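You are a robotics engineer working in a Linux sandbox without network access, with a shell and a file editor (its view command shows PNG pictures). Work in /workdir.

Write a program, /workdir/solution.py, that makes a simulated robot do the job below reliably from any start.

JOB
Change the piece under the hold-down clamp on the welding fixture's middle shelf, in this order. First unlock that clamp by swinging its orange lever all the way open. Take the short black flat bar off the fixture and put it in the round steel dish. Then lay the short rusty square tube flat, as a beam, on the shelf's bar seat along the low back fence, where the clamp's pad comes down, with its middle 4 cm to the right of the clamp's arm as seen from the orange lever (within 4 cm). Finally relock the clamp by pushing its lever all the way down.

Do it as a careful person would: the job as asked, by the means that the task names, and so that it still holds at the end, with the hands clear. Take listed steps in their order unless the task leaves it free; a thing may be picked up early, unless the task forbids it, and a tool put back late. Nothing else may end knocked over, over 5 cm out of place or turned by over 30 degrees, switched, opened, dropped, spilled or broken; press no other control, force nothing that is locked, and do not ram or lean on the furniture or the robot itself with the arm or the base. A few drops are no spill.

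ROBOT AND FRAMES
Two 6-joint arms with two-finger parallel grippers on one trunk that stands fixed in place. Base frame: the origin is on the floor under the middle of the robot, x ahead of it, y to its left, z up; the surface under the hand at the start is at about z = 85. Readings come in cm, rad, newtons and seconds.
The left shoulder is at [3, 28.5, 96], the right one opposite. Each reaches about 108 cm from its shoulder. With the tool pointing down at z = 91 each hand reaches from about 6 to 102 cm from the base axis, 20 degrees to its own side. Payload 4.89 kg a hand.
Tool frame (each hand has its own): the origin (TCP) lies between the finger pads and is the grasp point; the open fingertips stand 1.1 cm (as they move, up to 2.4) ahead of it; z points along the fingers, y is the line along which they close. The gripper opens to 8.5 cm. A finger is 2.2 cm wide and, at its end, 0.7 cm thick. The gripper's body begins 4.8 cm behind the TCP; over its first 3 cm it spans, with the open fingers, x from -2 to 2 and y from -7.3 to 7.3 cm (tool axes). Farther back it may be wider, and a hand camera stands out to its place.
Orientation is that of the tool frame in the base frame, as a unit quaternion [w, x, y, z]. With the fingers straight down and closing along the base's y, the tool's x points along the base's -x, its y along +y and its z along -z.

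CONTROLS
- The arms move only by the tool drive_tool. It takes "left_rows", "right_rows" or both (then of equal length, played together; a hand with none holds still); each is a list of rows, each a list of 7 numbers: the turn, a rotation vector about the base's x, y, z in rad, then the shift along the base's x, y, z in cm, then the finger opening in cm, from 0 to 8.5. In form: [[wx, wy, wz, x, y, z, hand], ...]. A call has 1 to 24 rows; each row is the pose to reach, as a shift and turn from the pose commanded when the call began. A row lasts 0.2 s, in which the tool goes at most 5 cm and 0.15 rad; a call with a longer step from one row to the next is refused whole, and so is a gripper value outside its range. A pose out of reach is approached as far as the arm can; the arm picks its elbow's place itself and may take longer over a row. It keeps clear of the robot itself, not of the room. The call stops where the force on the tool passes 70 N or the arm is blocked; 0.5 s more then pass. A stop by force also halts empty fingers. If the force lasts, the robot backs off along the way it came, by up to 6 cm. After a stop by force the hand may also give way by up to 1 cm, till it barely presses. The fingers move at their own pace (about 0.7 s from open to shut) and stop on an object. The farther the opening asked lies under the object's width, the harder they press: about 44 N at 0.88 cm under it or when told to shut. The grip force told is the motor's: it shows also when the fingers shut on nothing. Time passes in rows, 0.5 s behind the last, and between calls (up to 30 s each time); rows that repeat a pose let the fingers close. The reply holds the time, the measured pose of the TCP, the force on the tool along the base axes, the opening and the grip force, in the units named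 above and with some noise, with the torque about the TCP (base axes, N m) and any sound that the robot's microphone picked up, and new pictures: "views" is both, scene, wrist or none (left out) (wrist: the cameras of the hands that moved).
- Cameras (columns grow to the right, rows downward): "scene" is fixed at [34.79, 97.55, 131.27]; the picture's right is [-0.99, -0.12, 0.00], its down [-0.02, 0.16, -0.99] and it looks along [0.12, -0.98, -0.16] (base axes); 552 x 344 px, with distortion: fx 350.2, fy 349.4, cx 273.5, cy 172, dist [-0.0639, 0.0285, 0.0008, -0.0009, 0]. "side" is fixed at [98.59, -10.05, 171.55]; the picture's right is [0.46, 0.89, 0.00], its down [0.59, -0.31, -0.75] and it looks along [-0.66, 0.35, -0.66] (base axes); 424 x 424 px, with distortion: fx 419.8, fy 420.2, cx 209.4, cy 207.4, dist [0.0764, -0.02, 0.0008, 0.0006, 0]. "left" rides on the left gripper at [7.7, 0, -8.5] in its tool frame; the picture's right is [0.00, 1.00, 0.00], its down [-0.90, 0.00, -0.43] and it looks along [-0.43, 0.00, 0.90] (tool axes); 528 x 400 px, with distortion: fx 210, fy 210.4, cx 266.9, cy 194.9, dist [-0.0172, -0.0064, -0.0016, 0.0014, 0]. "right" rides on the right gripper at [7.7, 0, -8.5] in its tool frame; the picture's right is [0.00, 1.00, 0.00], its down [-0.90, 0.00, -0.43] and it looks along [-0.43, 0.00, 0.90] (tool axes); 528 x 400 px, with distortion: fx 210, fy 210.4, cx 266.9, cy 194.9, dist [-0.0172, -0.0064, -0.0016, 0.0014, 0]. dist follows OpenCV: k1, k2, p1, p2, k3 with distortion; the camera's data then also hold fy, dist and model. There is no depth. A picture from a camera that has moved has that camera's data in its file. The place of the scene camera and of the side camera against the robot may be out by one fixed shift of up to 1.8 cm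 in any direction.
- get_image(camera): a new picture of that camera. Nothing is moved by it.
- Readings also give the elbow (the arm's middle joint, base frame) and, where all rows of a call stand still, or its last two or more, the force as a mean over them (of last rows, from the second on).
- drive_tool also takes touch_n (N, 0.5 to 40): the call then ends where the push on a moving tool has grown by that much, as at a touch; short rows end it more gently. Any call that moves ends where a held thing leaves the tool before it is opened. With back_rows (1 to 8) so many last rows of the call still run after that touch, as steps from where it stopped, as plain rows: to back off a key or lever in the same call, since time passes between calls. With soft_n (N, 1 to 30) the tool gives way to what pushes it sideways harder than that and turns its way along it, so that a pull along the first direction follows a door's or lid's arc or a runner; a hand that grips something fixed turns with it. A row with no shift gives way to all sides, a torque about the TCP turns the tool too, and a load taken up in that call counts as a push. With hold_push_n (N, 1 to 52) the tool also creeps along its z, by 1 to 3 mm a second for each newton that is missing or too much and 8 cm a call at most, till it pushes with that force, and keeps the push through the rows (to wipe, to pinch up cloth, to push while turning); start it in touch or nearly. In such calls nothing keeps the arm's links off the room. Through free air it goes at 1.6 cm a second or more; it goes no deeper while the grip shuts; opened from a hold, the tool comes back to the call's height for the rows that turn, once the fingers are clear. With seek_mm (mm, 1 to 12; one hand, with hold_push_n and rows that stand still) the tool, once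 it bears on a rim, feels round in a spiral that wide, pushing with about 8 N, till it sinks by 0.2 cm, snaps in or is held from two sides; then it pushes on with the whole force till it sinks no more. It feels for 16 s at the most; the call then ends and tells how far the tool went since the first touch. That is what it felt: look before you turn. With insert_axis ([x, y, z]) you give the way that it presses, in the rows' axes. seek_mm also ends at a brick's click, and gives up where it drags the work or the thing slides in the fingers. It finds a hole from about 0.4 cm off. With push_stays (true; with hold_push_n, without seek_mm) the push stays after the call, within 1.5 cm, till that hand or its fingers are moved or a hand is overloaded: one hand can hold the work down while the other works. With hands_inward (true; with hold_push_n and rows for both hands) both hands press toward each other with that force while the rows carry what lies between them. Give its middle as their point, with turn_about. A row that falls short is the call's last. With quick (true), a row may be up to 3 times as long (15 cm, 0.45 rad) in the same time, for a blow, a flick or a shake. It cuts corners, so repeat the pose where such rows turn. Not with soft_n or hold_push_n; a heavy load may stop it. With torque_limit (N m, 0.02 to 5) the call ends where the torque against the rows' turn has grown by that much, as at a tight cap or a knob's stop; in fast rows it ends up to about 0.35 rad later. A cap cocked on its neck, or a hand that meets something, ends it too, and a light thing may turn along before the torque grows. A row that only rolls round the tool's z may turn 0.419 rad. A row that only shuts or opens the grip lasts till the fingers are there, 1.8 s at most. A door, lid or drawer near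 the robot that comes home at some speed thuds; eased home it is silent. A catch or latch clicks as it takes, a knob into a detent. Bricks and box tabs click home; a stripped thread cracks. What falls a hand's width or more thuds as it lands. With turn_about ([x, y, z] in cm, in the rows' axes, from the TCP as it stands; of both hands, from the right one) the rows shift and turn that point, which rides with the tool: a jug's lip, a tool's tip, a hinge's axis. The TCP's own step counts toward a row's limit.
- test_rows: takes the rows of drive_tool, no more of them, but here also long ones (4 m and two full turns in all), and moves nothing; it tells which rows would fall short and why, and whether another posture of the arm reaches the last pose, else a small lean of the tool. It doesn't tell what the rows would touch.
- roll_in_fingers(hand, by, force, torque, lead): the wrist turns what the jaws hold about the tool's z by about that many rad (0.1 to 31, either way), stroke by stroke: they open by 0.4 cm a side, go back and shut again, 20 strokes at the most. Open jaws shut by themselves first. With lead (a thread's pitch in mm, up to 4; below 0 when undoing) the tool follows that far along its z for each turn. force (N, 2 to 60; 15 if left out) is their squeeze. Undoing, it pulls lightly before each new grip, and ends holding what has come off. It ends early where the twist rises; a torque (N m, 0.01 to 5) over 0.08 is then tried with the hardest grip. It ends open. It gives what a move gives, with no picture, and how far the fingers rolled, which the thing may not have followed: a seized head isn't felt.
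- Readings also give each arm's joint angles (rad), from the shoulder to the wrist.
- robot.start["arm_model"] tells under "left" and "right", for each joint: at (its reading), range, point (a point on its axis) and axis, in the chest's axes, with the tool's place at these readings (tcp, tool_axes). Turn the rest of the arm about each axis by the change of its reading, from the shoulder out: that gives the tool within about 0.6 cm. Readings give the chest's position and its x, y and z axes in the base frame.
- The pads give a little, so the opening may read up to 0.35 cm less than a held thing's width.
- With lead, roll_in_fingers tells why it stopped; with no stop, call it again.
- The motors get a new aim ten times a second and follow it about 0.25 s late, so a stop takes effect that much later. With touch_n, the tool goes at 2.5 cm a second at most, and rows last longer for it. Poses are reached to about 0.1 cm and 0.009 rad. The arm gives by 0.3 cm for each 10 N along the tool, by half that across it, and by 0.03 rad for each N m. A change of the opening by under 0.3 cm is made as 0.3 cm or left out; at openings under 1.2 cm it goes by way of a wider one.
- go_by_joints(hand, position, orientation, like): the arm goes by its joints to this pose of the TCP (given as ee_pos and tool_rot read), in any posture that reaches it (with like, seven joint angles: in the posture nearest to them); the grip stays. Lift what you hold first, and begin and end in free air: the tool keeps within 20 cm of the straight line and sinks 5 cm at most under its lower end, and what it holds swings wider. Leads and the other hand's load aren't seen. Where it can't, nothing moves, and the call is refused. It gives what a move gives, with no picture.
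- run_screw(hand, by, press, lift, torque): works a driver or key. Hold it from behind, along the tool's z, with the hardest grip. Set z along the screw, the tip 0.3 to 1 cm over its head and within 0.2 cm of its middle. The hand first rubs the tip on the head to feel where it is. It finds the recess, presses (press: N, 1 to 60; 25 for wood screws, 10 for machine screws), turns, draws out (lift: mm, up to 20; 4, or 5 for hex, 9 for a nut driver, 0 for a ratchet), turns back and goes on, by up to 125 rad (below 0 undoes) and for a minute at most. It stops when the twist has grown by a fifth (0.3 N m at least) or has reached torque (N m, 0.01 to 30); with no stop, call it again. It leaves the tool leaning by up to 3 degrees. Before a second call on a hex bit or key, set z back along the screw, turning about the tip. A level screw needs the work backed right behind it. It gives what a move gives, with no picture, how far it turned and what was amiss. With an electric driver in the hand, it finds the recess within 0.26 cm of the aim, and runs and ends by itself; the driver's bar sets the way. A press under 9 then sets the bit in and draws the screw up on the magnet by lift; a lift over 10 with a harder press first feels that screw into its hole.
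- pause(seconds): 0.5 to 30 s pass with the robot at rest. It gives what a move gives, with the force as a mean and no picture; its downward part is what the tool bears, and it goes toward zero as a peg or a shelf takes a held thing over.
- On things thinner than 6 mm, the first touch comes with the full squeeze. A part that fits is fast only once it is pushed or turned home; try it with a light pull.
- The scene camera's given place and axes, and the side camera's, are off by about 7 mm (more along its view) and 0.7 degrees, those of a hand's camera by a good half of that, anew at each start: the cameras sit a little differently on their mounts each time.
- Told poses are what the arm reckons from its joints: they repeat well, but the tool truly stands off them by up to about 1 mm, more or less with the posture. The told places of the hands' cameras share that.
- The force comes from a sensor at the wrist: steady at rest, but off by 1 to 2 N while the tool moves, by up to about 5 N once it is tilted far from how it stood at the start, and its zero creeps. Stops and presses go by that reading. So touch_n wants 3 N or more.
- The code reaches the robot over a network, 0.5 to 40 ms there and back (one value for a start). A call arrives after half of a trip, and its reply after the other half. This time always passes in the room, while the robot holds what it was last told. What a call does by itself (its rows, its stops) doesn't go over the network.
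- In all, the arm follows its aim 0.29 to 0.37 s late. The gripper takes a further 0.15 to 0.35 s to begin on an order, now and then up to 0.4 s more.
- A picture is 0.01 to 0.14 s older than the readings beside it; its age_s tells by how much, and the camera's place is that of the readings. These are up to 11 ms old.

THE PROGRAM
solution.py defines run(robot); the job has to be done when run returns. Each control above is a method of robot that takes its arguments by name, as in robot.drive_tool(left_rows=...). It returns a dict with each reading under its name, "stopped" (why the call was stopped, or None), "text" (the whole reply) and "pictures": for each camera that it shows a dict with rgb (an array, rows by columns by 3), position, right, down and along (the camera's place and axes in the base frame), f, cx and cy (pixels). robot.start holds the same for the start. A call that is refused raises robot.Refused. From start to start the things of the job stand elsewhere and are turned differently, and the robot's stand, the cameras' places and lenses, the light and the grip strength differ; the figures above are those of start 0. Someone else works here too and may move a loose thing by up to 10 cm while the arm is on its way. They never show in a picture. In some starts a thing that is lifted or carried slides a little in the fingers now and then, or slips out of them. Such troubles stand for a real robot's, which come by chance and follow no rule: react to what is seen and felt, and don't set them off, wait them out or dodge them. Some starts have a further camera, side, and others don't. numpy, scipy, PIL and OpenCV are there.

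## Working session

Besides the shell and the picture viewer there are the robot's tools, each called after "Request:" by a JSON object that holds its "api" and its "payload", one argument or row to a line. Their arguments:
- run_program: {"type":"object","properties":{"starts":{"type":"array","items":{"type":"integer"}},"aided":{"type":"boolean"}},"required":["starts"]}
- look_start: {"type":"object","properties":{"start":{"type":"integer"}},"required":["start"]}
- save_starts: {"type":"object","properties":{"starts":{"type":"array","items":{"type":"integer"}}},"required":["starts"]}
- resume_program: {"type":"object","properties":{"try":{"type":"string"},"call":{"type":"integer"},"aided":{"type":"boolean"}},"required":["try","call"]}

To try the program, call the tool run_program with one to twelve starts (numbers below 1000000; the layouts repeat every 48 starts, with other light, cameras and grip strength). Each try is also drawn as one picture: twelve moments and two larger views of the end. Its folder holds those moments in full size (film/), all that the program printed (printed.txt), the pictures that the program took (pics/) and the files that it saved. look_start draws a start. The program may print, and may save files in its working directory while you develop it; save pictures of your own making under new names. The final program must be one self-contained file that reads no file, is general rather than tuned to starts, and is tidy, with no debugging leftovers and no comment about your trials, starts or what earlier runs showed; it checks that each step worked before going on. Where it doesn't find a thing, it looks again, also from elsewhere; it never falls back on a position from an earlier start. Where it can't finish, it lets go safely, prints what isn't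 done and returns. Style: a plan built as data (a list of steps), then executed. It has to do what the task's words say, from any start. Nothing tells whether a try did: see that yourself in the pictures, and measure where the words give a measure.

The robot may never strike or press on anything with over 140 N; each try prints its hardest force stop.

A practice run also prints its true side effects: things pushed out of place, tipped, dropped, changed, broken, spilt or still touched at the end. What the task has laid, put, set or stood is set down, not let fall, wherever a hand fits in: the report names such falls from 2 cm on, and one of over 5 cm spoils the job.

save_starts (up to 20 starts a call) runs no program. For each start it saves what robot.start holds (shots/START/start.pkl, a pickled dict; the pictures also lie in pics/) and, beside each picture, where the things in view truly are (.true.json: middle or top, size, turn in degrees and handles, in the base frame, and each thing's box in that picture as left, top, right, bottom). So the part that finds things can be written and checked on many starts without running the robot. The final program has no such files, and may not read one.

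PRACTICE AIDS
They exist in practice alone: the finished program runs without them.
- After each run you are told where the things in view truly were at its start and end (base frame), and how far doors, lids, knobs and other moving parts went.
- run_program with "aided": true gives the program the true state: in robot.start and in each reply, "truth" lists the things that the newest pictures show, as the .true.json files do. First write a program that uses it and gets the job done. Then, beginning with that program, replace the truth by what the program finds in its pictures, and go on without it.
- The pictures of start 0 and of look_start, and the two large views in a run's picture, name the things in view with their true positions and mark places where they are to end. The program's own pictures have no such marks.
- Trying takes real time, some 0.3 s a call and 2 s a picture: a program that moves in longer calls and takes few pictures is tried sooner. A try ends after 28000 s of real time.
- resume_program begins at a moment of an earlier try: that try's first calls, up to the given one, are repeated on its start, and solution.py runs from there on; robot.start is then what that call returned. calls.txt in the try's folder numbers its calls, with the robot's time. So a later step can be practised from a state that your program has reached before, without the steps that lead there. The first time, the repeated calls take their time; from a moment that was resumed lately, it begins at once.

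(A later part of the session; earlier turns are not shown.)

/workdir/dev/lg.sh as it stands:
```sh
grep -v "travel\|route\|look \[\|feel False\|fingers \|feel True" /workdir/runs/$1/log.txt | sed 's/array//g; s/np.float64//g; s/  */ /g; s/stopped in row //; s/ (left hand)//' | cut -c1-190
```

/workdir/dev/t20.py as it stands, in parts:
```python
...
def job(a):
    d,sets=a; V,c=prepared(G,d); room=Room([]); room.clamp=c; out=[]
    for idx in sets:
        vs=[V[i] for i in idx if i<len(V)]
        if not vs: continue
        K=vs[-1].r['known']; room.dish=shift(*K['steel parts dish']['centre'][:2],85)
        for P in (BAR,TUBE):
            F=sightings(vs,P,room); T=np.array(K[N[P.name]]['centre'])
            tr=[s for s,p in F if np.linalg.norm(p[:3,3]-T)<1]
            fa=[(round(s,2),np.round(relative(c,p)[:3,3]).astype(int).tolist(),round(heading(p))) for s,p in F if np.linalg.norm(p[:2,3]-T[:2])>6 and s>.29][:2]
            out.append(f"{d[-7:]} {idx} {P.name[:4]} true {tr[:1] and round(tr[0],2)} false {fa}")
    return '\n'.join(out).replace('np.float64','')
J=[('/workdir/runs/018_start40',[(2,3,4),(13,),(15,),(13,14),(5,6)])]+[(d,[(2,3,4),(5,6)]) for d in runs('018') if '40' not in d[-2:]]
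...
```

```bash
cd /workdir; grep -v "route" runs/024_start1001/log.txt | sed 's/array//g; s/np.float64//g; s/  */ /g; s/stopped in row //; s/ (left hand)//' | sed -n '/Done: unlock/,$p' | head -52 | cut -c1-180
```

```text
Done: unlock the middle clamp.
 travel [29] left at [ 5.24 -6.99 7.6 ] err [ 0.01 -0.05 -0.01] F [-0.3 0.7 0.4] w 8.52 z [ 0.25 0.34 -0.91] clk 74.3
 look [30]
 V piece flat bar (([ 8.9, -3.9, -6.2]), 91) err [ 0.06 -0.18 -0. 0.57] [0.44 0.34] true (([ 9.08, -3.85, -6.2 ]), -90.0, 0)
 LIFT flat bar [ 8.9 -3.9 -6.2] left grip [-3.5 0. 1.93] z [ 0. 0. -1.] spot [-20.68 -47.53 -31.5 ]
 travel [31] left at [ 8.47 -7.85 1.77] err [0.02 0.06 0.04] F [-0.5 0.3 0.5] w 5.44 z [ 0.12 0. -0.99] clk 77.1
 look [32]
 V piece flat bar (([ 8.9 , -3.92, -6.2 ]), 90) err [ 0.07 -0.18 -0. 0.05] [0.45 0.3 ] true (([ 9.08, -3.85, -6.2 ]), -90.0, 0)
 feel False [34] left at [ 8.87 -7.36 -2.73] err [-0.05 0.06 0.04] F [-0.05 -0.11 0.82] w 5.44
 [35] stop: 5: touch [] F [0.3, -0.2, 0.2] at [ 9. -7.4 -3.73]
 feel True [35] left at [ 9. -7.4 -3.73] err [0. 0. 0.] F [ 0.3 -0.2 0.2] w 5.44
 fingers 5.4 [37] left at [ 9. -7.39 -3.7 ] err [0. 0.01 0.03] F [ 0.42 -0.2 0.18] w 5.44 ff 0.0
 feel False [38] left at [ 8.87 -7.42 -2.7 ] err [-0.05 0. 0.07] F [-0.26 0.12 -0.24] w 5.44
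 feel False [39] left at [ 8.43 -7.92 1.72] err [ 0.01 0. -0.01] F [ 0.29 0.81 -0.88] w 5.44
Trying to put the flat bar in the dish: the hand touched something on its way to the flat bar.
 travel [40] left at [ 3.58 -4.96 13.63] err [-0.02 0.06 0.05] F [ 0.4 -0.3 -1.1] w 8.52 z [ 0.26 -0. -0.97] clk 91.9
 look [41]
 V piece BAD flat bar (([ 8.14, -1.53, -5.2 ]), 94) err [ 0.55 -1.74 1. 2.69] [0.36 0.33] true (([ 9.87, -0.94, -6.2 ]), -89.0, 0)
 travel [43] left at [ 2.76 -2.63 14.54] err [-0.01 -0.03 -0.02] F [0.3 0. 0.2] w 8.52 z [ 0.26 -0. -0.97] clk 96.5
 look [44]
 V piece BAD flat bar (([ 8. , -0.93, -5.2 ]), 91) err [-0.05 -1.87 1. -0.43] [0.41 0.36] true (([ 9.87, -0.94, -6.2 ]), -89.0, 0)
 PUSH flat bar [ 8. -0.93 -5.2 ] -5.67 ('left', 'z', ([ 0.44, -0.75, -0.5 ]), 'x', ([-0.86, -0.51, 0. ]))
 travel [46] left at [ 4.96 14.13 -0.78] err [ 0.06 -0.06 0.01] F [-1.5 0.1 -2.2] w 0.0 z [ 0.44 -0.75 -0.5 ] clk 103.2
 feel False [47] left at [ 7.51 9.69 -3.73] err [-0.04 -0.03 0.06] F [-1.25 0.62 -2.12] w 0.0
 feel False [48] left at [ 7.62 2.07 -3.72] err [-0.04 0.02 0.07] F [-0.63 0.79 -2.67] w 0.0
 feel False [49] left at [ 7.65 3.27 -3.7 ] err [0.04 0. 0.02] F [-0.4 -0.41 -2.71] w 0.0
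 feel False [50] left at [ 4.93 7.67 -0.65] err [-0.02 -0.06 0.07] F [-0.71 0.13 -2.95] w 0.0
 travel [54] left at [ 4.29 -6.08 8.97] err [ 0.04 0.04 -0.07] F [-0.3 0.2 0.7] w 8.52 z [ 0.26 0. -0.97] clk 128.9
 look [55]
 V piece BAD flat bar (([ 8.22, -2. , -5.2 ]), 91) err [ 1.02 -1.68 1. 0.21] [0.35 0.32] true (([ 9.87, -0.94, -6.2 ]), -89.0, 0)
 travel [56] left at [ 4.25 -6.05 9.06] err [-0. 0.07 0.02] F [-0.7 0.1 0. ] w 8.52 z [ 0.26 -0.01 -0.97] clk 130.7
 look [57]
 V piece BAD flat bar (([ 8.22, -1.96, -5.2 ]), 93) err [ 0.98 -1.67 1. 1.76] [0.34 0.3 ] true (([ 9.87, -0.94, -6.2 ]), -89.0, 0)
 travel [59] left at [-27.47 4.22 -3.71] err [ 0.03 -0.06 0. ] F [ 0.2 -0.3 -0.1] w 8.52 z [ 0.26 -0.01 -0.96] clk 139.9
 look [60]
 travel [61] left at [-20.2 -14.02 -2.05] err [ 0.02 -0.02 -0.02] F [-0.3 1. 0. ] w 8.52 z [-0.01 0. -1. ] clk 143.0
 look [62]
 travel [63] left at [-19.34 -34.24 -2. ] err [-0.06 0.04 0.03] F [-0.3 0.7 0.1] w 8.52 z [ 0. 0. -1.] clk 145.9
 look [64]
 travel [65] left at [ -8.27 -10.23 12.27] err [-0.02 0.01 -0.01] F [ 0.4 -0.2 -0.6] w 8.52 z [ 0.47 0.34 -0.82] clk 159.0
 look [66]
 travel [67] left at [-4.36 -7.38 7.73] err [ 0.01 -0. 0.02] F [-0.7 0.4 0.1] w 8.52 z [ 0.47 0.34 -0.81] clk 163.7
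 look [68]
 travel [69] left at [ 6. -5.7 7.58] err [-0. -0.01 -0.03] F [-0.3 0.2 0.2] w 8.52 z [ 0.25 0.34 -0.91] clk 171.8
 look [70]
 V piece flat bar (([ 9.67, -0.97, -6.2 ]), 91) err [ 0.02 -0.2 -0. 0.2 ] [0.41 0.31] true (([ 9.87, -0.94, -6.2 ]), -89.0, 0)
 travel [72] left at [ 9.56 -2.02 14.26] err [-0.04 0.03 -0.02] F [-0.3 0.1 0.1] w 8.52 z [ 0.01 0. -1. ] clk 179.5
 look [73]
 V piece flat bar (([ 9.68, -0.99, -6.2 ]), 92) err [ 0.04 -0.2 -0. 0.72] [0.38 0.33] true (([ 9.87, -0.94, -6.2 ]), -89.0, 0)
 PUSH flat bar [ 9.68 -0.99 -6.2 ] -5.61 ('left', 'z', ([ 0.47, -0.53, -0.71]), 'x', ([ 0.75, 0.67, -0. ]))
 travel [75] left at [ 6.15 12.31 0.14] err [ 0.05 -0.03 0.05] F [-1.4 0.8 -1. ] w 0.0 z [ 0.48 -0.53 -0.7 ] clk 190.5
 feel False [76] left at [ 8.95 9.14 -4.11] err [ 0.01 -0.05 0.05] F [-0.47 0.66 -1.14] w 0.0
```

```bash
cd /workdir && grep -v route runs/024_start1001/log.txt | sed -n '/Done: unlock/,$p' | cut -c1-200 | head -150
```

```text
Done: unlock the middle clamp.
    travel [29] left at [ 5.24 -6.99  7.6 ] err [ 0.01 -0.05 -0.01] F [-0.3  0.7  0.4] w 8.52 z [ 0.25  0.34 -0.91] clk 74.3
    look [30]
  V piece  flat bar (array([ 8.9, -3.9, -6.2]), 91) err [ 0.06 -0.18 -0.    0.57] [0.44 0.34] true (array([ 9.08, -3.85, -6.2 ]), -90.0, 0)
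    LIFT flat bar [ 8.9 -3.9 -6.2] left grip [-3.5   0.    1.93] z [ 0.  0. -1.] spot [-20.68 -47.53 -31.5 ]
    travel [31] left at [ 8.47 -7.85  1.77] err [0.02 0.06 0.04] F [-0.5  0.3  0.5] w 5.44 z [ 0.12  0.   -0.99] clk 77.1
    look [32]
  V piece  flat bar (array([ 8.9 , -3.92, -6.2 ]), 90) err [ 0.07 -0.18 -0.    0.05] [0.45 0.3 ] true (array([ 9.08, -3.85, -6.2 ]), -90.0, 0)
    feel False [34] left at [ 8.87 -7.36 -2.73] err [-0.05  0.06  0.04] F [-0.05 -0.11  0.82] w 5.44
      [35] stop: stopped in row 5 (left hand): touch [] F [0.3, -0.2, 0.2] at [ 9.   -7.4  -3.73]
    feel True [35] left at [ 9.   -7.4  -3.73] err [0. 0. 0.] F [ 0.3 -0.2  0.2] w 5.44
    fingers 5.4 [37] left at [ 9.   -7.39 -3.7 ] err [0.   0.01 0.03] F [ 0.42 -0.2   0.18] w 5.44 ff 0.0
    feel False [38] left at [ 8.87 -7.42 -2.7 ] err [-0.05  0.    0.07] F [-0.26  0.12 -0.24] w 5.44
    feel False [39] left at [ 8.43 -7.92  1.72] err [ 0.01  0.   -0.01] F [ 0.29  0.81 -0.88] w 5.44
Trying to put the flat bar in the dish: the hand touched something on its way to the flat bar.
    travel [40] left at [ 3.58 -4.96 13.63] err [-0.02  0.06  0.05] F [ 0.4 -0.3 -1.1] w 8.52 z [ 0.26 -0.   -0.97] clk 91.9
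    look [41]
  V piece BAD flat bar (array([ 8.14, -1.53, -5.2 ]), 94) err [ 0.55 -1.74  1.    2.69] [0.36 0.33] true (array([ 9.87, -0.94, -6.2 ]), -89.0, 0)
    travel [43] left at [ 2.76 -2.63 14.54] err [-0.01 -0.03 -0.02] F [0.3 0.  0.2] w 8.52 z [ 0.26 -0.   -0.97] clk 96.5
    look [44]
  V piece BAD flat bar (array([ 8.  , -0.93, -5.2 ]), 91) err [-0.05 -1.87  1.   -0.43] [0.41 0.36] true (array([ 9.87, -0.94, -6.2 ]), -89.0, 0)
    PUSH flat bar [ 8.   -0.93 -5.2 ] -5.67 ('left', 'z', array([ 0.44, -0.75, -0.5 ]), 'x', array([-0.86, -0.51,  0.  ]))
    travel [46] left at [ 4.96 14.13 -0.78] err [ 0.06 -0.06  0.01] F [-1.5  0.1 -2.2] w 0.0 z [ 0.44 -0.75 -0.5 ] clk 103.2
    feel False [47] left at [ 7.51  9.69 -3.73] err [-0.04 -0.03  0.06] F [-1.25  0.62 -2.12] w 0.0
    feel False [48] left at [ 7.62  2.07 -3.72] err [-0.04  0.02  0.07] F [-0.63  0.79 -2.67] w 0.0
    feel False [49] left at [ 7.65  3.27 -3.7 ] err [0.04 0.   0.02] F [-0.4  -0.41 -2.71] w 0.0
    feel False [50] left at [ 4.93  7.67 -0.65] err [-0.02 -0.06  0.07] F [-0.71  0.13 -2.95] w 0.0
    travel [54] left at [ 4.29 -6.08  8.97] err [ 0.04  0.04 -0.07] F [-0.3  0.2  0.7] w 8.52 z [ 0.26  0.   -0.97] clk 128.9
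    look [55]
  V piece BAD flat bar (array([ 8.22, -2.  , -5.2 ]), 91) err [ 1.02 -1.68  1.    0.21] [0.35 0.32] true (array([ 9.87, -0.94, -6.2 ]), -89.0, 0)
    travel [56] left at [ 4.25 -6.05  9.06] err [-0.    0.07  0.02] F [-0.7  0.1  0. ] w 8.52 z [ 0.26 -0.01 -0.97] clk 130.7
    look [57]
  V piece BAD flat bar (array([ 8.22, -1.96, -5.2 ]), 93) err [ 0.98 -1.67  1.    1.76] [0.34 0.3 ] true (array([ 9.87, -0.94, -6.2 ]), -89.0, 0)
    travel [59] left at [-27.47   4.22  -3.71] err [ 0.03 -0.06  0.  ] F [ 0.2 -0.3 -0.1] w 8.52 z [ 0.26 -0.01 -0.96] clk 139.9
    look [60]
    travel [61] left at [-20.2  -14.02  -2.05] err [ 0.02 -0.02 -0.02] F [-0.3  1.   0. ] w 8.52 z [-0.01  0.   -1.  ] clk 143.0
    look [62]
    travel [63] left at [-19.34 -34.24  -2.  ] err [-0.06  0.04  0.03] F [-0.3  0.7  0.1] w 8.52 z [ 0.  0. -1.] clk 145.9
    look [64]
    travel [65] left at [ -8.27 -10.23  12.27] err [-0.02  0.01 -0.01] F [ 0.4 -0.2 -0.6] w 8.52 z [ 0.47  0.34 -0.82] clk 159.0
    look [66]
    travel [67] left at [-4.36 -7.38  7.73] err [ 0.01 -0.    0.02] F [-0.7  0.4  0.1] w 8.52 z [ 0.47  0.34 -0.81] clk 163.7
    look [68]
    travel [69] left at [ 6.   -5.7   7.58] err [-0.   -0.01 -0.03] F [-0.3  0.2  0.2] w 8.52 z [ 0.25  0.34 -0.91] clk 171.8
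    look [70]
  V piece  flat bar (array([ 9.67, -0.97, -6.2 ]), 91) err [ 0.02 -0.2  -0.    0.2 ] [0.41 0.31] true (array([ 9.87, -0.94, -6.2 ]), -89.0, 0)
    travel [72] left at [ 9.56 -2.02 14.26] err [-0.04  0.03 -0.02] F [-0.3  0.1  0.1] w 8.52 z [ 0.01  0.   -1.  ] clk 179.5
    look [73]
  V piece  flat bar (array([ 9.68, -0.99, -6.2 ]), 92) err [ 0.04 -0.2  -0.    0.72] [0.38 0.33] true (array([ 9.87, -0.94, -6.2 ]), -89.0, 0)
    PUSH flat bar [ 9.68 -0.99 -6.2 ] -5.61 ('left', 'z', array([ 0.47, -0.53, -0.71]), 'x', array([ 0.75,  0.67, -0.  ]))
    travel [75] left at [ 6.15 12.31  0.14] err [ 0.05 -0.03  0.05] F [-1.4  0.8 -1. ] w 0.0 z [ 0.48 -0.53 -0.7 ] clk 190.5
    feel False [76] left at [ 8.95  9.14 -4.11] err [ 0.01 -0.05  0.05] F [-0.47  0.66 -1.14] w 0.0
    feel False [77] left at [ 9.19  1.57 -3.94] err [ 0.01 -0.01  0.22] F [-0.33  3.64  2.78] w 0.0
    feel False [78] left at [ 9.2   2.71 -3.89] err [ 0.05 -0.06  0.05] F [-0.42  0.37 -2.42] w 0.0
    feel False [79] left at [6.37 5.84 0.31] err [ 0.05 -0.09  0.01] F [-0.69  0.54 -2.17] w 0.0
    travel [85] left at [ 6.05 -6.09  8.12] err [-0.02  0.06 -0.02] F [0.3 0.2 0. ] w 8.52 z [ 0.26  0.   -0.97] clk 222.1
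    look [86]
  V piece  flat bar (array([10.03, -6.41, -6.2 ]), 94) err [ 0.06 -0.16 -0.    1.67] [0.38 0.32] true (array([10.19, -6.34, -6.2 ]), -88.0, 0)
    LIFT flat bar [10.03 -6.41 -6.2 ] left grip [-1.5   0.    1.93] z [ 0.  0. -1.] spot [-20.68 -47.53 -31.5 ]
    travel [87] left at [ 9.67 -8.4   1.74] err [0.04 0.   0.01] F [-0.4  1.2  0.7] w 5.44 z [ 0.12 -0.   -0.99] clk 224.6
    look [88]
  V piece  flat bar (array([10.1 , -6.38, -6.2 ]), 92) err [ 0.03 -0.1  -0.    0.27] [0.43 0.28] true (array([10.19, -6.34, -6.2 ]), -88.0, 0)
    feel False [90] left at [10.21 -7.91 -2.72] err [ 0.05 -0.04  0.05] F [0.2  0.44 0.4 ] w 5.44
    feel False [91] left at [10.18 -7.9  -4.19] err [ 0.02 -0.03  0.08] F [-0.51  0.75  0.51] w 5.44
    fingers 0.0 [93] left at [10.19 -7.9  -4.17] err [ 0.03 -0.03  0.1 ] F [0.11 0.7  1.21] w 3.2 ff 32.1
      [95] stop: stopped in row 7 (left hand): the held thing left the tool ['heard: thud'] F [0.4, 0.6, 0.1] at [ 9.42 -8.89 -2.19]
    feel True [95] left at [ 9.42 -8.89 -2.19] err [0. 0. 0.] F [ 0.32  0.56 -0.84] w 0.0
The flat bar slipped out of the left hand.
    feel False [97] left at [ 9.29 -8.89  2.76] err [ 0.03 -0.01 -0.05] F [ 0.1   0.47 -0.71] w 0.0
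Trying to put the flat bar in the dish: the flat bar has to be taken again.
    travel [99] left at [-27.53   4.31  -3.68] err [-0.03  0.03  0.03] F [0.1 0.1 0. ] w 8.48 z [ 0.26 -0.   -0.97] clk 250.5
    look [100]
    travel [101] left at [-20.2  -14.02  -2.03] err [ 0.02 -0.02 -0.  ] F [-0.3  0.8  0. ] w 8.48 z [-0.  0. -1.] clk 253.6
    look [102]
    travel [103] left at [-19.29 -34.3   -2.07] err [-0.01 -0.02 -0.04] F [0.6 0.9 0.5] w 8.48 z [ 0.    0.01 -1.  ] clk 256.5
    look [104]
    travel [108] left at [ 21.03 -14.2  -10.14] err [0.03 0.04 0.  ] F [-0.6 -0.2 -0.6] w 8.48 z [-0.25 -0.34 -0.9 ] clk 281.4
    look [109]
  V piece  flat bar (array([ 16.4 , -22.03, -32.3 ]), 125) err [ 0.12 -0.15  0.   -1.86] [0.49 0.33] true (array([ 16.35, -22.22, -32.3 ]), 127.0, 0)
    travel [110] left at [ 21.18 -13.78 -10.12] err [-0.04  0.    0.02] F [-0.5  0.2 -0.2] w 8.48 z [-0.24 -0.35 -0.91] clk 283.6
    look [111]
  V piece  flat bar (array([ 16.38, -22.  , -32.3 ]), 126) err [ 0.16 -0.15  0.   -1.5 ] [0.48 0.31] true (array([ 16.35, -22.22, -32.3 ]), 127.0, 0)
    DRAG flat bar [ 16.38 -22.   -32.3 ] None
Trying to put the flat bar in the dish: no hand can get at the flat bar where it lies.
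    travel [112] left at [ 21.17 -13.8  -10.12] err [-0.03 -0.04  0.02] F [-0.8  0.3 -0.3] w 8.48 z [-0.24 -0.34 -0.91] clk 294.3
    look [113]
  V piece BAD flat bar (array([ 15.8 , -21.15, -32.3 ]), 126) err [ 1.18 -0.21  0.   -1.  ] [0.33 0.27] true (array([ 16.35, -22.22, -32.3 ]), 127.0, 0)
    travel [114] left at [ 21.24 -13.7  -10.11] err [0.04 0.06 0.03] F [-1.1  0.2 -0.1] w 8.48 z [-0.24 -0.34 -0.91] clk 296.5
    look [115]
  V piece  flat bar (array([ 16.4 , -21.98, -32.3 ]), 125) err [ 0.16 -0.18  0.   -1.54] [0.48 0.31] true (array([ 16.35, -22.22, -32.3 ]), 127.0, 0)
    DRAG flat bar [ 16.4  -21.98 -32.3 ] None
Trying to put the flat bar in the dish: no hand can get at the flat bar where it lies.
    travel [116] left at [ 21.25 -13.7  -10.21] err [ 0.03  0.03 -0.07] F [-0.6 -0.2 -0.5] w 8.48 z [-0.25 -0.35 -0.9 ] clk 307.1
    look [117]
  V piece  flat bar (array([ 16.37, -21.96, -32.3 ]), 126) err [ 0.19 -0.17  0.   -1.3 ] [0.5  0.34] true (array([ 16.35, -22.22, -32.3 ]), 127.0, 0)
    DRAG flat bar [ 16.37 -21.96 -32.3 ] None
Trying to put the flat bar in the dish: no hand can get at the flat bar where it lies.
    travel [118] left at [ 21.14 -13.75 -10.1 ] err [-0.06 -0.03  0.04] F [-0.2 -0.4 -0.6] w 8.48 z [-0.25 -0.34 -0.91] clk 317.3
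    look [119]
  V piece BAD flat bar (array([ 15.76, -21.15, -32.3 ]), 126) err [ 1.21 -0.18  0.   -0.63] [0.35 0.28] true (array([ 16.35, -22.22, -32.3 ]), 127.0, 0)
    DRAG flat bar [ 15.76 -21.15 -32.3 ] None
Trying to put the flat bar in the dish: no hand can get at the flat bar where it lies.
    travel [120] left at [ 20.6  -12.97 -10.12] err [ 0.01 -0.06  0.02] F [-0.3  0.  -0.1] w 8.48 z [-0.25 -0.34 -0.91] clk 327.2
    look [121]
  V piece BAD flat bar (array([ 15.91, -21.34, -32.3 ]), 126) err [ 0.97 -0.18  0.   -1.19] [0.37 0.26] true (array([ 16.35, -22.22, -32.3 ]), 127.0, 0)
    DRAG flat bar [ 15.91 -21.34 -32.3 ] None
Trying to put the flat bar in the dish: no hand can get at the flat bar where it lies.
    travel [122] left at [ 20.72 -13.03 -10.12] err [-0.02  0.06  0.02] F [-0.8  0.4 -0.8] w 8.48 z [-0.24 -0.34 -0.91] clk 336.9
    look [123]
  V piece  flat bar (array([ 16.37, -21.95, -32.3 ]), 125) err [ 0.21 -0.19  0.   -1.71] [0.49 0.36] true (array([ 16.35, -22.22, -32.3 ]), 127.0, 0)
    DRAG flat bar [ 16.37 -21.95 -32.3 ] None
Trying to put the flat bar in the dish: no hand can get at the flat bar where it lies.
    travel [124] left at [ 21.2 -13.7 -10.2] err [ 0.   -0.   -0.06] F [-1.1  0.3 -1.2] w 8.48 z [-0.24 -0.34 -0.91] clk 347.5
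    look [125]
  V piece  flat bar (array([ 16.38, -21.97, -32.3 ]), 125) err [ 0.18 -0.17  0.   -1.91] [0.47 0.3 ] true (array([ 16.35, -22.22, -32.3 ]), 127.0, 0)
    DRAG flat bar [ 16.38 -21.97 -32.3 ] None
Trying to put the flat bar in the dish: no hand can get at the flat bar where it lies.
    travel [126] left at [ 21.21 -13.78 -10.17] err [ 0.01 -0.05 -0.03] F [-0.5  1.1 -0.6] w 8.48 z [-0.24 -0.34 -0.91] clk 357.8
    look [127]
  V piece  flat bar (array([ 16.37, -21.96, -32.3 ]), 126) err [ 0.19 -0.18  0.   -1.09] [0.48 0.32] true (array([ 16.35, -22.22, -32.3 ]), 127.0, 0)
    DRAG flat bar [ 16.37 -21.96 -32.3 ] None
Trying to put the flat bar in the dish: no hand can get at the flat bar where it lies.
    travel [128] left at [ 21.19 -13.69 -10.08] err [-0.01  0.02  0.06] F [-0.5  0.5 -0.7] w 8.48 z [-0.25 -0.34 -0.91] clk 368.1
    look [129]
  V piece BAD flat bar (array([ 15.86, -21.24, -32.3 ]), 126) err [ 1.08 -0.2   0.   -1.11] [0.35 0.31] true (array([ 16.35, -22.22, -32.3 ]), 127.0, 0)
    travel [130] left at [ 21.2  -13.7  -10.17] err [ 0.    0.01 -0.03] F [ 0.   0.3 -0.6] w 8.48 z [-0.25 -0.34 -0.91] clk 370.2
    look [131]
  V piece  flat bar (array([ 16.4 , -22.02, -32.3 ]), 125) err [ 0.13 -0.16  0.   -1.83] [0.48 0.32] true (array([ 16.35, -22.22, -32.3 ]), 127.0, 0)
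    DRAG flat bar [ 16.4  -22.02 -32.3 ] None
Trying to put the flat bar in the dish: no hand can get at the flat bar where it lies.
    travel [132] left at [ 21.23 -13.77 -10.15] err [ 0.    0.   -0.01] F [-0.3  0.8 -0.6] w 8.48 z [-0.24 -0.34 -0.91] clk 380.8
    look [133]
  V piece  flat bar (array([ 16.38, -22.  , -32.3 ]), 126) err [ 0.16 -0.16  0.   -1.33] [0.5  0.33] true (array([ 16.35, -22.22, -32.3 ]), 127.0, 0)
    DRAG flat bar [ 16.38 -22.   -32.3 ] None
Trying to put the flat bar in the dish: no hand can get at the flat bar where it lies.
    travel [134] left at [ 21.23 -13.76 -10.15] err [ 0.03 -0.01 -0.01] F [-0.2  0.7 -0.4] w 8.48 z [-0.25 -0.35 -0.9 ] clk 390.5
    look [135]
  V piece  flat bar (array([ 16.39, -22.  , -32.3 ]), 126) err [ 0.15 -0.16  0.   -1.44] [0.49 0.31] true (array([ 16.35, -22.22, -32.3 ]), 127.0, 0)
    DRAG flat bar [ 16.39 -22.   -32.3 ] None
Trying to put the flat bar in the dish: no hand can get at the flat bar where it lies.
    travel [136] left at [ 21.22 -13.78 -10.15] err [ 0.01 -0.02 -0.01] F [ 0.   0.1 -0.2] w 8.48 z [-0.25 -0.34 -0.91] clk 400.2
    look [137]
  V piece BAD flat bar (array([ 15.78, -21.07, -32.3 ]), 126) err [ 1.26 -0.24  0.   -0.78] [0.35 0.26] true (array([ 16.35, -22.22, -32.3 ]), 127.0, 0)
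    DRAG flat bar [ 15.78 -21.07 -32.3 ] None
Trying to put the flat bar in the dish: no hand can get at the flat bar where it lies.
    travel [138] left at [ 20.62 -12.77 -10.06] err [0.01 0.05 0.08] F [-0.2  0.  -0.1] w 8.48 z [-0.25 -0.34 -0.91] clk 409.9
    look [139]
  V piece  flat bar (array([ 16.36, -21.95, -32.3 ]), 125) err [ 0.21 -0.17  0.   -1.53] [0.46 0.31] true (array([ 16.35, -22.22, -32.3 ]), 127.0, 0)
    DRAG flat bar [ 16.36 -21.95 -32.3 ] None
Trying to put the flat bar in the dish: no hand can get at the flat bar where it lies.
```

```bash
cd /workdir && wc -l dev/parts/* && cat dev/parts/a_head.py dev/parts/f_job.py
```

```text
  133 dev/parts/a_head.py
  387 dev/parts/b_arm.py
   90 dev/parts/c_view.py
  397 dev/parts/c_vision.py
  257 dev/parts/d_moves.py
  152 dev/parts/e_eyes.py
  329 dev/parts/f_job.py
   33 dev/parts/z_check.py
   18 dev/parts/z_drop.py
   69 dev/parts/z_log.py
   42 dev/parts/z_oracle.py
   18 dev/parts/z_x.py
 1925 total
"""Change the piece under the hold-down clamp on the welding fixture's middle shelf.

The job is the list PLAN at the end of this file.  Lengths are in cm and angles in degrees,
joint angles excepted; a pose is a 4 x 4 matrix in the base frame.  The clamp's frame has its
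origin on the lever's pivot, x along the clamp's arm, y to the left and z up.  A piece's frame
has its origin in the piece's middle and x along its length.
"""
import copy
import itertools
from collections import namedtuple
from contextlib import suppress

import cv2
import numpy as np
from scipy import ndimage
from scipy.optimize import least_squares
from scipy.spatial.distance import cdist
from scipy.spatial.transform import Rotation

# ------------------------------------------------------------------ the shapes of things

Piece = namedtuple("Piece", "name size pose")
BAR = Piece("flat bar", np.array([12.0, 3.2, 1.2]), None)
TUBE = Piece("square tube", np.array([12.0, 2.5, 2.5]), None)

TABLE_Z = 85.0
HOLE_PITCH, HOLE_RADIUS = 5.0, 0.8
DISH_RIM, DISH_HEIGHT, DISH_FLOOR = 7.4, 4.2, 6.4
DISH_SEAT_Z = 2.0       # the bar is longer than the floor is wide and bears on the wall this high up

# In the clamp's frame.
TABLE_TOP, TABLE_FRONT, TABLE_RIGHT, TABLE_LEFT = -34.1, -30.0, -55.0, 45.0
PLATE_TOP, PLATE_FRONT = -32.9, 0.85
SHELF_TOP, SHELF_FRONT, SHELF_BACK, SHELF_RIGHT, SHELF_LEFT = -6.8, -5.55, 15.0, -8.15, 6.6
FENCE_FACE, FENCE_RIGHT, FENCE_LEFT, FENCE_TOP = 11.9, -4.7, 7.4, -1.75
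HANDLE_MIDDLE, HANDLE_SIZE = np.array([-9.05, 0.0, -2.7]), np.array([6.6, 1.2, 2.0])
LEVER_SHUT, LEVER_OPEN = 0.0, 58.0
TUBE_OFFSET = -4.0

# Boxes as (x from, x to, y from, y to, z from, z to).
FIXTURE_BOXES = [
    (-200, 200, -200, 200, -60, TABLE_TOP),
    (PLATE_FRONT - 0.2, 19, -43.3, 47.3, TABLE_TOP, PLATE_TOP),
    *((x - 1.25, x + 1.25, y - 1.25, y + 1.25, PLATE_TOP, -30.1)                # pins in the base plate
      for x, y in ((2.7, -16.3), (12.7, -11.3), (2.7, 23.7), (12.7, 18.7))),
    (2.7, 15, -2.9, 9.2, PLATE_TOP, -31.1),                                   # flanges on it
    (7, 20, -42, -30, PLATE_TOP, -31), (6.5, 20, 38.5, 50, PLATE_TOP, -31),
    (SHELF_FRONT, SHELF_BACK, SHELF_RIGHT - 0.5, SHELF_LEFT, -7.8, SHELF_TOP),
    (FENCE_FACE, 12.5, FENCE_RIGHT - 0.8, FENCE_LEFT, SHELF_TOP, FENCE_TOP),
    (-4.7, 3.3, -1.6, 1.6, SHELF_TOP, 1.0),                                 # the clamp's body
    (7, 12.5, -0.5, 5, TABLE_TOP, -7.8),                                    # the shelf's leg
    (-3.6, 23, -33, -20, -16, -14), (-3.9, 23, 20.5, 33.5, -16, -14),       # side shelves
    (8.5, 14, -29, -23.5, TABLE_TOP, -16), (8.5, 14, 25, 30.5, TABLE_TOP, -16),
    (9.5, 15, -40.5, -35, TABLE_TOP, 12), (9.5, 15, 40, 45.5, TABLE_TOP, 12),   # tall posts
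    (7.5, 15, -50, -24, 11, 27), (7.5, 15, 26.5, 52, 11, 27),               # their heads
    (3.5, 8, -50, -24.5, 17, 22), (3, 8, 27, 52, 12.5, 22),                 # and clamps
    (-29, -15, -71, -57.5, TABLE_TOP, -27), (0, 45, -68, -53, TABLE_TOP, -28),  # spare stock
]
# What would pass for a piece's edge, or hide a piece: on the table and the base plate, and on the shelf.
LOW_CLUTTER = FIXTURE_BOXES[2:] + [(PLATE_FRONT - 0.3, PLATE_FRONT + 0.3, -43, 47, TABLE_TOP, PLATE_TOP)]
SHELF_CLUTTER = [
    *((SHELF_FRONT, SHELF_BACK, y - 0.2, y + 0.2, -7.6, SHELF_TOP) for y in (SHELF_RIGHT, SHELF_LEFT)),
    (SHELF_FRONT - 0.2, SHELF_FRONT + 0.2, SHELF_RIGHT, SHELF_LEFT, -7.6, SHELF_TOP),
    (-5.2, 3, -2.5, 2.5, SHELF_TOP, -6.4), (-4.7, 3.3, -1, 1, SHELF_TOP, 0),
]
SHUT_CLAMP_BOXES = [(-12.4, -4, -0.7, 0.7, -3.8, -1.0), (1, 11.8, -1.2, 1.2, -4.5, 1.5)]
OPEN_CLAMP_BOXES = [(-10, -5.5, -0.7, 0.7, 4.5, 10), (-7.5, 0, -1.5, 1.5, -1, 5.5),
                    (-0.5, 4.5, -1.2, 1.2, -2, 9), (0, 7.5, -1.0, 1.0, 5, 9)]
MAST_BOXES = [(-12, 3, -5, 5, 60, 150), (-12, 10, -10, 10, 138, 162)]       # in the base frame


class Trouble(Exception):
    """Something did not go as meant; the step it happened in may be tried again."""


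class NoWay(Trouble):
    """No free way was found for an arm, and it has not moved."""


# ------------------------------------------------------------------ poses

def shift(x=0.0, y=0.0, z=0.0):
    pose = np.eye(4)
    pose[:3, 3] = x, y, z
    return pose


def turn(axis, degrees):
    pose = np.eye(4)
    pose[:3, :3] = Rotation.from_euler(axis, degrees, degrees=True).as_matrix()
    return pose


def apply(pose, points):
    """Points (n x 3) carried by one pose or by a stack of poses."""
    return np.asarray(points, float) @ np.swapaxes(pose[..., :3, :3], -1, -2) + pose[..., None, :3, 3]


def relative(frame, pose):
    return np.linalg.inv(frame) @ pose


def heading(pose):
    return np.degrees(np.arctan2(pose[1, 0], pose[0, 0]))


def gap(first, second):
    """Distance and angle between two poses, or between two stacks of them."""
    cosine = (np.sum(first[..., :3, :3] * second[..., :3, :3], axis=(-1, -2)) - 1) / 2
    return (np.linalg.norm(first[..., :3, 3] - second[..., :3, 3], axis=-1),
            np.degrees(np.arccos(np.clip(cosine, -1, 1))))


def between(first, second, shares):
    """Poses on the straight way from one pose to another."""
    shares = np.asarray(shares, float)[:, None]
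    spin = Rotation.from_matrix(second[:3, :3] @ first[:3, :3].T).as_rotvec()
    poses = np.tile(np.eye(4), (len(shares), 1, 1))
    poses[:, :3, :3] = Rotation.from_rotvec(shares * spin).as_matrix() @ first[:3, :3]
    poses[:, :3, 3] = first[:3, 3] + shares * (second[:3, 3] - first[:3, 3])
    return poses


def corners(piece):
    return apply(piece.pose, list(itertools.product(*zip(-piece.size / 2, piece.size / 2))))


def resting(piece, pose, floor):
    """The pose, raised or lowered until the piece's lowest corner is at the height floor."""
    return shift(z=floor - corners(piece._replace(pose=pose))[:, 2].min()) @ pose


DOWN = turn("y", 180)       # fingers down, the camera looking ahead along x


# ------------------------------------------------------------------ the job

class Cell:
    """The robot at the fixture, and what it can do there."""

    def __init__(self, robot):
        self.room = Room([Arm(robot, "left"), Arm(robot, "right")])
        self.eyes, self.planner = Eyes(robot, self.room), Planner(self.room)
        self.attempts = 0       # how often it was tried to set down the piece in the hand

    # ---- the lever

    def lever_grip(self, angle, tilt):
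        return (self.room.clamp @ turn("y", angle) @ shift(-10.5, 0, HANDLE_MIDDLE[2])
                @ turn("y", -tilt) @ DOWN @ shift(z=-0.3))

    def choose_lever_grip(self):
        """The arm, and the hand's tilt against the lever, that leave most room all through the swing."""
        options = []
        for (extra, arm), tilt in itertools.product(enumerate(self.room.arms), range(48, 91, 6)):
            ends = [self.lever_grip(angle, tilt) @ shift(z=-7) for angle in (LEVER_SHUT, LEVER_OPEN)]
            arc = [self.lever_grip(angle, tilt) for angle in np.linspace(LEVER_SHUT - 5, LEVER_OPEN + 5, 9)]
            free = self.room.free_along(arm, ends[:1] + arc + ends[1:], opening=4.0, boxes=FIXTURE_BOXES)
            if free > BODY_SPACE:
                options.append((10 * extra + 0.05 * abs(tilt - 60) - min(free, 2.0), tilt, arm))
        if not options:
            raise Trouble("the lever is out of reach")
        _, tilt, arm = min(options, key=lambda option: option[0])
        return arm, tilt

    def swing_lever(self, goal):
        """Grips the orange handle and takes it round its pivot until it bears on its stop."""
        room = self.room
        start, (arm, tilt) = room.lever, self.choose_lever_grip()
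        onward = 1 if goal == LEVER_OPEN else -1

        def arc(first, last):
            return lambda shares: np.array([self.lever_grip(first + share * (last - first), tilt)
                                            for share in shares])

        arm.opening = 4.0
        room.travel(arm, self.lever_grip(start, tilt) @ shift(z=-7))
        room.lever = None
        try:
            if arm.feel(self.lever_grip(start, tilt)):
                raise Trouble("the hand touched something on its way to the lever")
            arm.set_fingers(0.0)
            if abs(arm.width - HANDLE_SIZE[1]) > 0.5:
                raise Trouble("the fingers did not close on the lever")
            near = goal - 4 * onward
            if (near - start) * onward > 0 and arm.feel_along(arc(start, near), 40.0, 0.5):
                raise Trouble("the lever is too stiff to go on")
            arm.feel_along(arc(near, goal + 6 * onward), 12.0, 0.1)
        finally:
            arm.set_fingers(4.0)
            arm.feel(arm.aim @ shift(z=-7), 15.0)

    def lever_is(self, goal):
        return self.eyes.lever_angle() == goal

    # ---- the pieces

    def take(self, piece, move):
        """Closes the fingers on a piece; returns the piece as last seen."""
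        room, arm, hold = self.room, move.arm, move.hold
        way = self.planner.way_in(piece.pose @ hold.grip, loaded=False)
        arm.opening = hold.width + TAKING_GAP
        room.travel(arm, way[0])
        if way[0][2, 2] < -0.5:
            score, seen = find_piece([arm.look()], piece, room, reach=6)
            if score > CLEAR:
                self.eyes.note(piece, seen)
            if score < FAINT or gap(seen.pose, piece.pose)[0] > 1.0 or gap(seen.pose, piece.pose)[1] > 8:
                raise Trouble(f"the {piece.name} is not where it was")
            piece, way = seen, self.planner.way_in(seen.pose @ hold.grip, loaded=False)
            arm.glide(way[0])
        try:
            if any(arm.feel(pose) for pose in way[1:]):
                raise Trouble(f"the hand touched something on its way to the {piece.name}")
            arm.set_fingers(0.0)
            if not hold.width - 0.45 < arm.width < hold.width + 0.3:
                raise Trouble(f"the fingers did not close squarely on the {piece.name}")
        except Trouble:
            self.let_go(arm, hold.width + TAKING_GAP, way[-1])
            raise
        return piece

    def let_go(self, arm, opening, tool):
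        """Opens the fingers and draws the empty hand out from its place at a piece."""
        arm.load = None
        arm.set_fingers(opening)
        for pose in self.planner.way_in(tool, loaded=False)[-2::-1]:
            arm.feel(pose, 15.0)

    def push(self, piece, push):
        """Pushes a piece along the shelf with the shut fingers."""
        arm, (above, behind, pushed, backed_off, clear) = push
        arm.opening = 0.0
        self.room.travel(arm, above)
        if arm.feel(behind):
            arm.feel(above, 15.0)
            raise Trouble(f"the hand touched something on its way to the {piece.name}")
        arm.feel(pushed, 15.0, 0.3)
        way = (arm.pose - behind)[:3, 3]
        moved = way * (1 - PUSH_RUN_UP / max(np.linalg.norm(way), PUSH_RUN_UP))
        self.eyes.note(piece, piece._replace(pose=shift(*moved) @ piece.pose))
        short = shift(*(arm.pose - pushed)[:3, 3])
        for pose in (backed_off, clear):
            arm.feel(short @ pose, 15.0)

    def drag(self, piece, drag):
        """Bears lightly on a piece with the shut fingers and slides it over what it lies on."""
        arm, (above, on, dragged, clear) = drag
        arm.opening = 0.0
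        self.room.travel(arm, above)
        if arm.feel(shift(z=1.2) @ on) or not arm.feel(shift(z=-0.7) @ on, 5.0, 0.12):
            arm.feel(above, 15.0)
            raise Trouble(f"the fingers did not come to bear on the {piece.name}")
        arm.play([shift(z=-0.15) @ arm.aim] * 3)
        start = arm.aim
        arm.feel(shift(*(dragged - on)[:3, 3]) @ start, 15.0)
        self.eyes.note(piece, piece._replace(pose=shift(*(arm.aim - start)[:2, 3]) @ piece.pose))
        arm.feel(shift(*(clear - dragged)[:3, 3]) @ arm.aim, 25.0)

    def lift(self, piece, move):
        arm = move.arm
        piece = self.take(piece, move)
        self.eyes.note(piece, None)
        arm.load, self.attempts = piece._replace(pose=np.linalg.inv(move.hold.grip)), 0
        self.draw_out(arm, piece.pose @ move.hold.grip)

    def draw_out(self, arm, tool):
        """Takes the hand out from a piece's place: with the piece, or straight back if that has slipped."""
        name = arm.load.name
        caught = self.still_holds(arm) and any(arm.feel(pose, 25.0)
                                               for pose in self.planner.way_in(tool, loaded=True)[-2::-1])
        if not self.still_holds(arm):
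            arm.feel(arm.aim @ shift(z=-5), 15.0)
            raise Trouble(f"the {name} has to be taken again")
        if caught:
            raise Trouble(f"the {name} caught on something")

    def set_down(self, move):
        """Carries the piece in the hand to its spot and lowers it until it is borne."""
        room, planner, arm, spot = self.room, self.planner, move.arm, move.spot
        name, self.attempts = arm.load.name, self.attempts + 1
        room.travel(arm, planner.way_in(spot @ np.linalg.inv(arm.load.pose), loaded=True)[0])
        view = arm.look()
        arm.load = fit_held(view, arm.load)
        if room.in_dish(spot):
            before, room.dish = room.dish, find_dish([view], room)
            if room.dish is None or gap(before, room.dish)[0] > 1.0:
                raise Trouble("the dish is not where it was")
            spot = room.dish @ relative(before, spot)
        tool = spot @ np.linalg.inv(arm.load.pose)
        way = planner.way_in(tool, loaded=True)
        arm.glide(way[0])
        aside = room.clamp[:3, 0] * (-0.6 if room.on_shelf(spot) else 0.0)
        try:
            if any(arm.feel(pose) for pose in way[1:-1]):
                raise Trouble(f"the {name} touched something on its way down")
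            if not any(arm.feel(shift(*aside + (0, 0, z)) @ tool, 5.0, 0.12) for z in (0.5, -2.2)):
                raise Trouble(f"nothing bears the {name} where it should lie")
            if arm.pose[2, 3] > tool[2, 3] + 1.2 and (room.on_shelf(spot) or room.in_dish(spot)):
                raise Trouble(f"the {name} came to bear too high up")
            if room.on_shelf(spot):
                arm.glide(shift(z=0.15) @ arm.aim)
                arm.feel(shift(*-1.7 * aside) @ arm.aim, 5.0, 0.1)
                arm.glide(shift(*0.15 * aside - (0, 0, 0.1)) @ arm.aim)
        except Trouble:
            self.draw_out(arm, tool)
            raise
        self.eyes.note(arm.load, arm.load._replace(pose=arm.pose @ arm.load.pose))
        self.let_go(arm, move.hold.width + LEAVING_GAP, arm.aim)

    def still_holds(self, arm):
        if arm.load is not None:
            arm.play([arm.aim] * 3)
            if arm.width < self.planner.hold_of(arm.load).width - 0.6:
                print(f"The {arm.load.name} slipped out of the {arm.side} hand.")
                arm.load = None
        return arm.load is not None

    def holder(self):
        """The arm that holds a piece, if any does."""
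        return next((arm for arm in self.room.arms if self.still_holds(arm)), None)

    def unload(self, arm, spots_for):
        """Sets the held piece down on one of its spots; on the table if it cannot get there in this grip."""
        planner = self.planner
        held, hold = arm.load._replace(pose=arm.pose @ arm.load.pose), planner.hold_of(arm.load)
        move = (self.attempts < 3 and planner.best_spot(arm, held, hold, spots_for(held), arm.pose)
                or planner.best_spot(arm, held, hold, planner.table_spots(held), arm.pose))
        if move is None:
            raise Trouble(f"there is no place to set the {held.name} down")
        self.set_down(move)

    def bring(self, name, spots_for, push_for):
        """Makes the next move that takes a piece toward its goal: a push, a carry or a drag."""
        planner, arm, piece = self.planner, self.holder(), self.room.pieces.get(name)
        if arm is not None:
            return self.unload(arm, spots_for)
        if piece is None:
            raise Trouble(f"the {name} has to be found again")
        spots = spots_for(piece)
        move = planner.best_move(piece, spots)
        distance = push_for(piece, move) if self.room.on_shelf(piece.pose) else 0.0
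        push = abs(distance) > 0.5 and planner.best_push(piece, np.clip(distance, -6, 6))
        if push:
            return self.push(piece, push)
        move = move or planner.best_relay(piece, spots)
        if move:
            self.lift(piece, move)
            return self.set_down(move)
        drag = planner.best_drag(piece)
        if drag is None:
            raise Trouble(f"no hand can get at the {name} where it lies")
        return self.drag(piece, drag)

    def over_the_edge(self, piece, move):
        """A piece that no hand can get at is pushed so far that its end stands out over the shelf's side."""
        return 0.0 if move else min(SHELF_RIGHT + 1.55 - self.room.local(piece.pose)[1, 3], 0.0)

    # ---- the bar

    def bring_bar(self):
        if self.room.dish is None:
            self.eyes.locate_dish()
        self.bring(BAR.name, self.planner.dish_spots, self.over_the_edge)

    def bar_in_dish(self):
        return not self.holder() and self.room.in_dish(self.eyes.locate(BAR).pose)

    # ---- the tube

    def seat_error(self, tube, slack=1.0):
        """How far the tube is from its place along the fence; None unless it lies flat along it."""
        error = relative(self.planner.seat(TUBE), tube.pose)
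        along_fence = max(np.abs(error[1:3, 3])) < 0.6 * slack and abs(error[0, 0]) > np.cos(np.radians(5 * slack))
        return error[0, 3] if along_fence else None

    def along_the_fence(self, tube, move):
        """A tube that lies along the fence is pushed the rest of its way."""
        error = self.seat_error(tube)
        return self.over_the_edge(tube, move) if error is None else -error - PUSH_SLACK * np.sign(error)

    def bring_tube(self):
        self.bring(TUBE.name, self.planner.seat_spots, self.along_the_fence)

    def tube_seated(self, slack=1.0):
        error = None if self.holder() else self.seat_error(self.eyes.locate(TUBE), slack)
        return error is not None and abs(error) < 0.9 * slack

    # ---- the end

    def all_in_place(self):
        """The shut clamp hides a part of the tube, whose place can then be judged only roughly."""
        return self.tube_seated(slack=3.0) and self.bar_in_dish()

    def withdraw(self):
        for arm in self.room.arms:
            self.room.travel(arm, arm.home)

    def withdrawn(self):
        return all(gap(arm.pose, arm.home)[0] < 2 for arm in self.room.arms)

    def give_up(self):
        """Sets down whatever is held and takes the hands away, as far as that can be done."""
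        for arm in self.room.arms:
            for _ in range(3):
                try:
                    if self.still_holds(arm):
                        self.unload(arm, self.planner.table_spots)
                    self.room.travel(arm, arm.home)
                    break
                except Trouble as trouble:
                    print(f"While withdrawing: {trouble}.")


# A step acts until it is seen to be done; if its tries run out, the plan goes on from the step named in back.
Step = namedtuple("Step", "what act done tries back", defaults=[None])

PLAN = [
    Step("find the fixture", lambda cell: cell.eyes.find_fixture(), lambda cell: cell.eyes.measured, 4),
    Step("unlock the middle clamp", lambda cell: cell.swing_lever(LEVER_OPEN),
         lambda cell: cell.lever_is(LEVER_OPEN), 4),
    Step("put the flat bar in the dish", Cell.bring_bar, Cell.bar_in_dish, 20),
    Step("lay the tube on the bar seat", Cell.bring_tube, Cell.tube_seated, 20),
    Step("relock the middle clamp", lambda cell: cell.swing_lever(LEVER_SHUT),
         lambda cell: cell.lever_is(LEVER_SHUT), 2, back="unlock the middle clamp"),
    Step("see that both pieces are still in place", None, Cell.all_in_place, 0, back="unlock the middle clamp"),
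    Step("take the hands away", Cell.withdraw, Cell.withdrawn, 2),
]
SETBACKS = 2        # how often the plan may go back


def carry_out(cell, step):
    """Checks whether the step is done, and acts while it is not and tries are left."""
    cell.planner.doubt = 0.0
    for left in range(step.tries, -1, -1):
        try:
            if step.done(cell):
                return True
            if left:
                step.act(cell)
                cell.planner.doubt += 0.15
        except Trouble as trouble:
            print(f"Trying to {step.what}: {trouble}.")
            cell.planner.doubt += 0.4
    return False


def run(robot):
    cell, names = Cell(robot), [step.what for step in PLAN]
    index, setbacks = 0, 0
    while index < len(PLAN):
        step = PLAN[index]
        if carry_out(cell, step):
            print(f"Done: {step.what}.")
            index += 1
        elif step.back and setbacks < SETBACKS:
            print(f"Could not {step.what}; going back to {step.back}.")
            index, setbacks = names.index(step.back), setbacks + 1
        else:
            cell.give_up()
            print(f"Not done: {'; '.join(names[index:])}.")
            return
```

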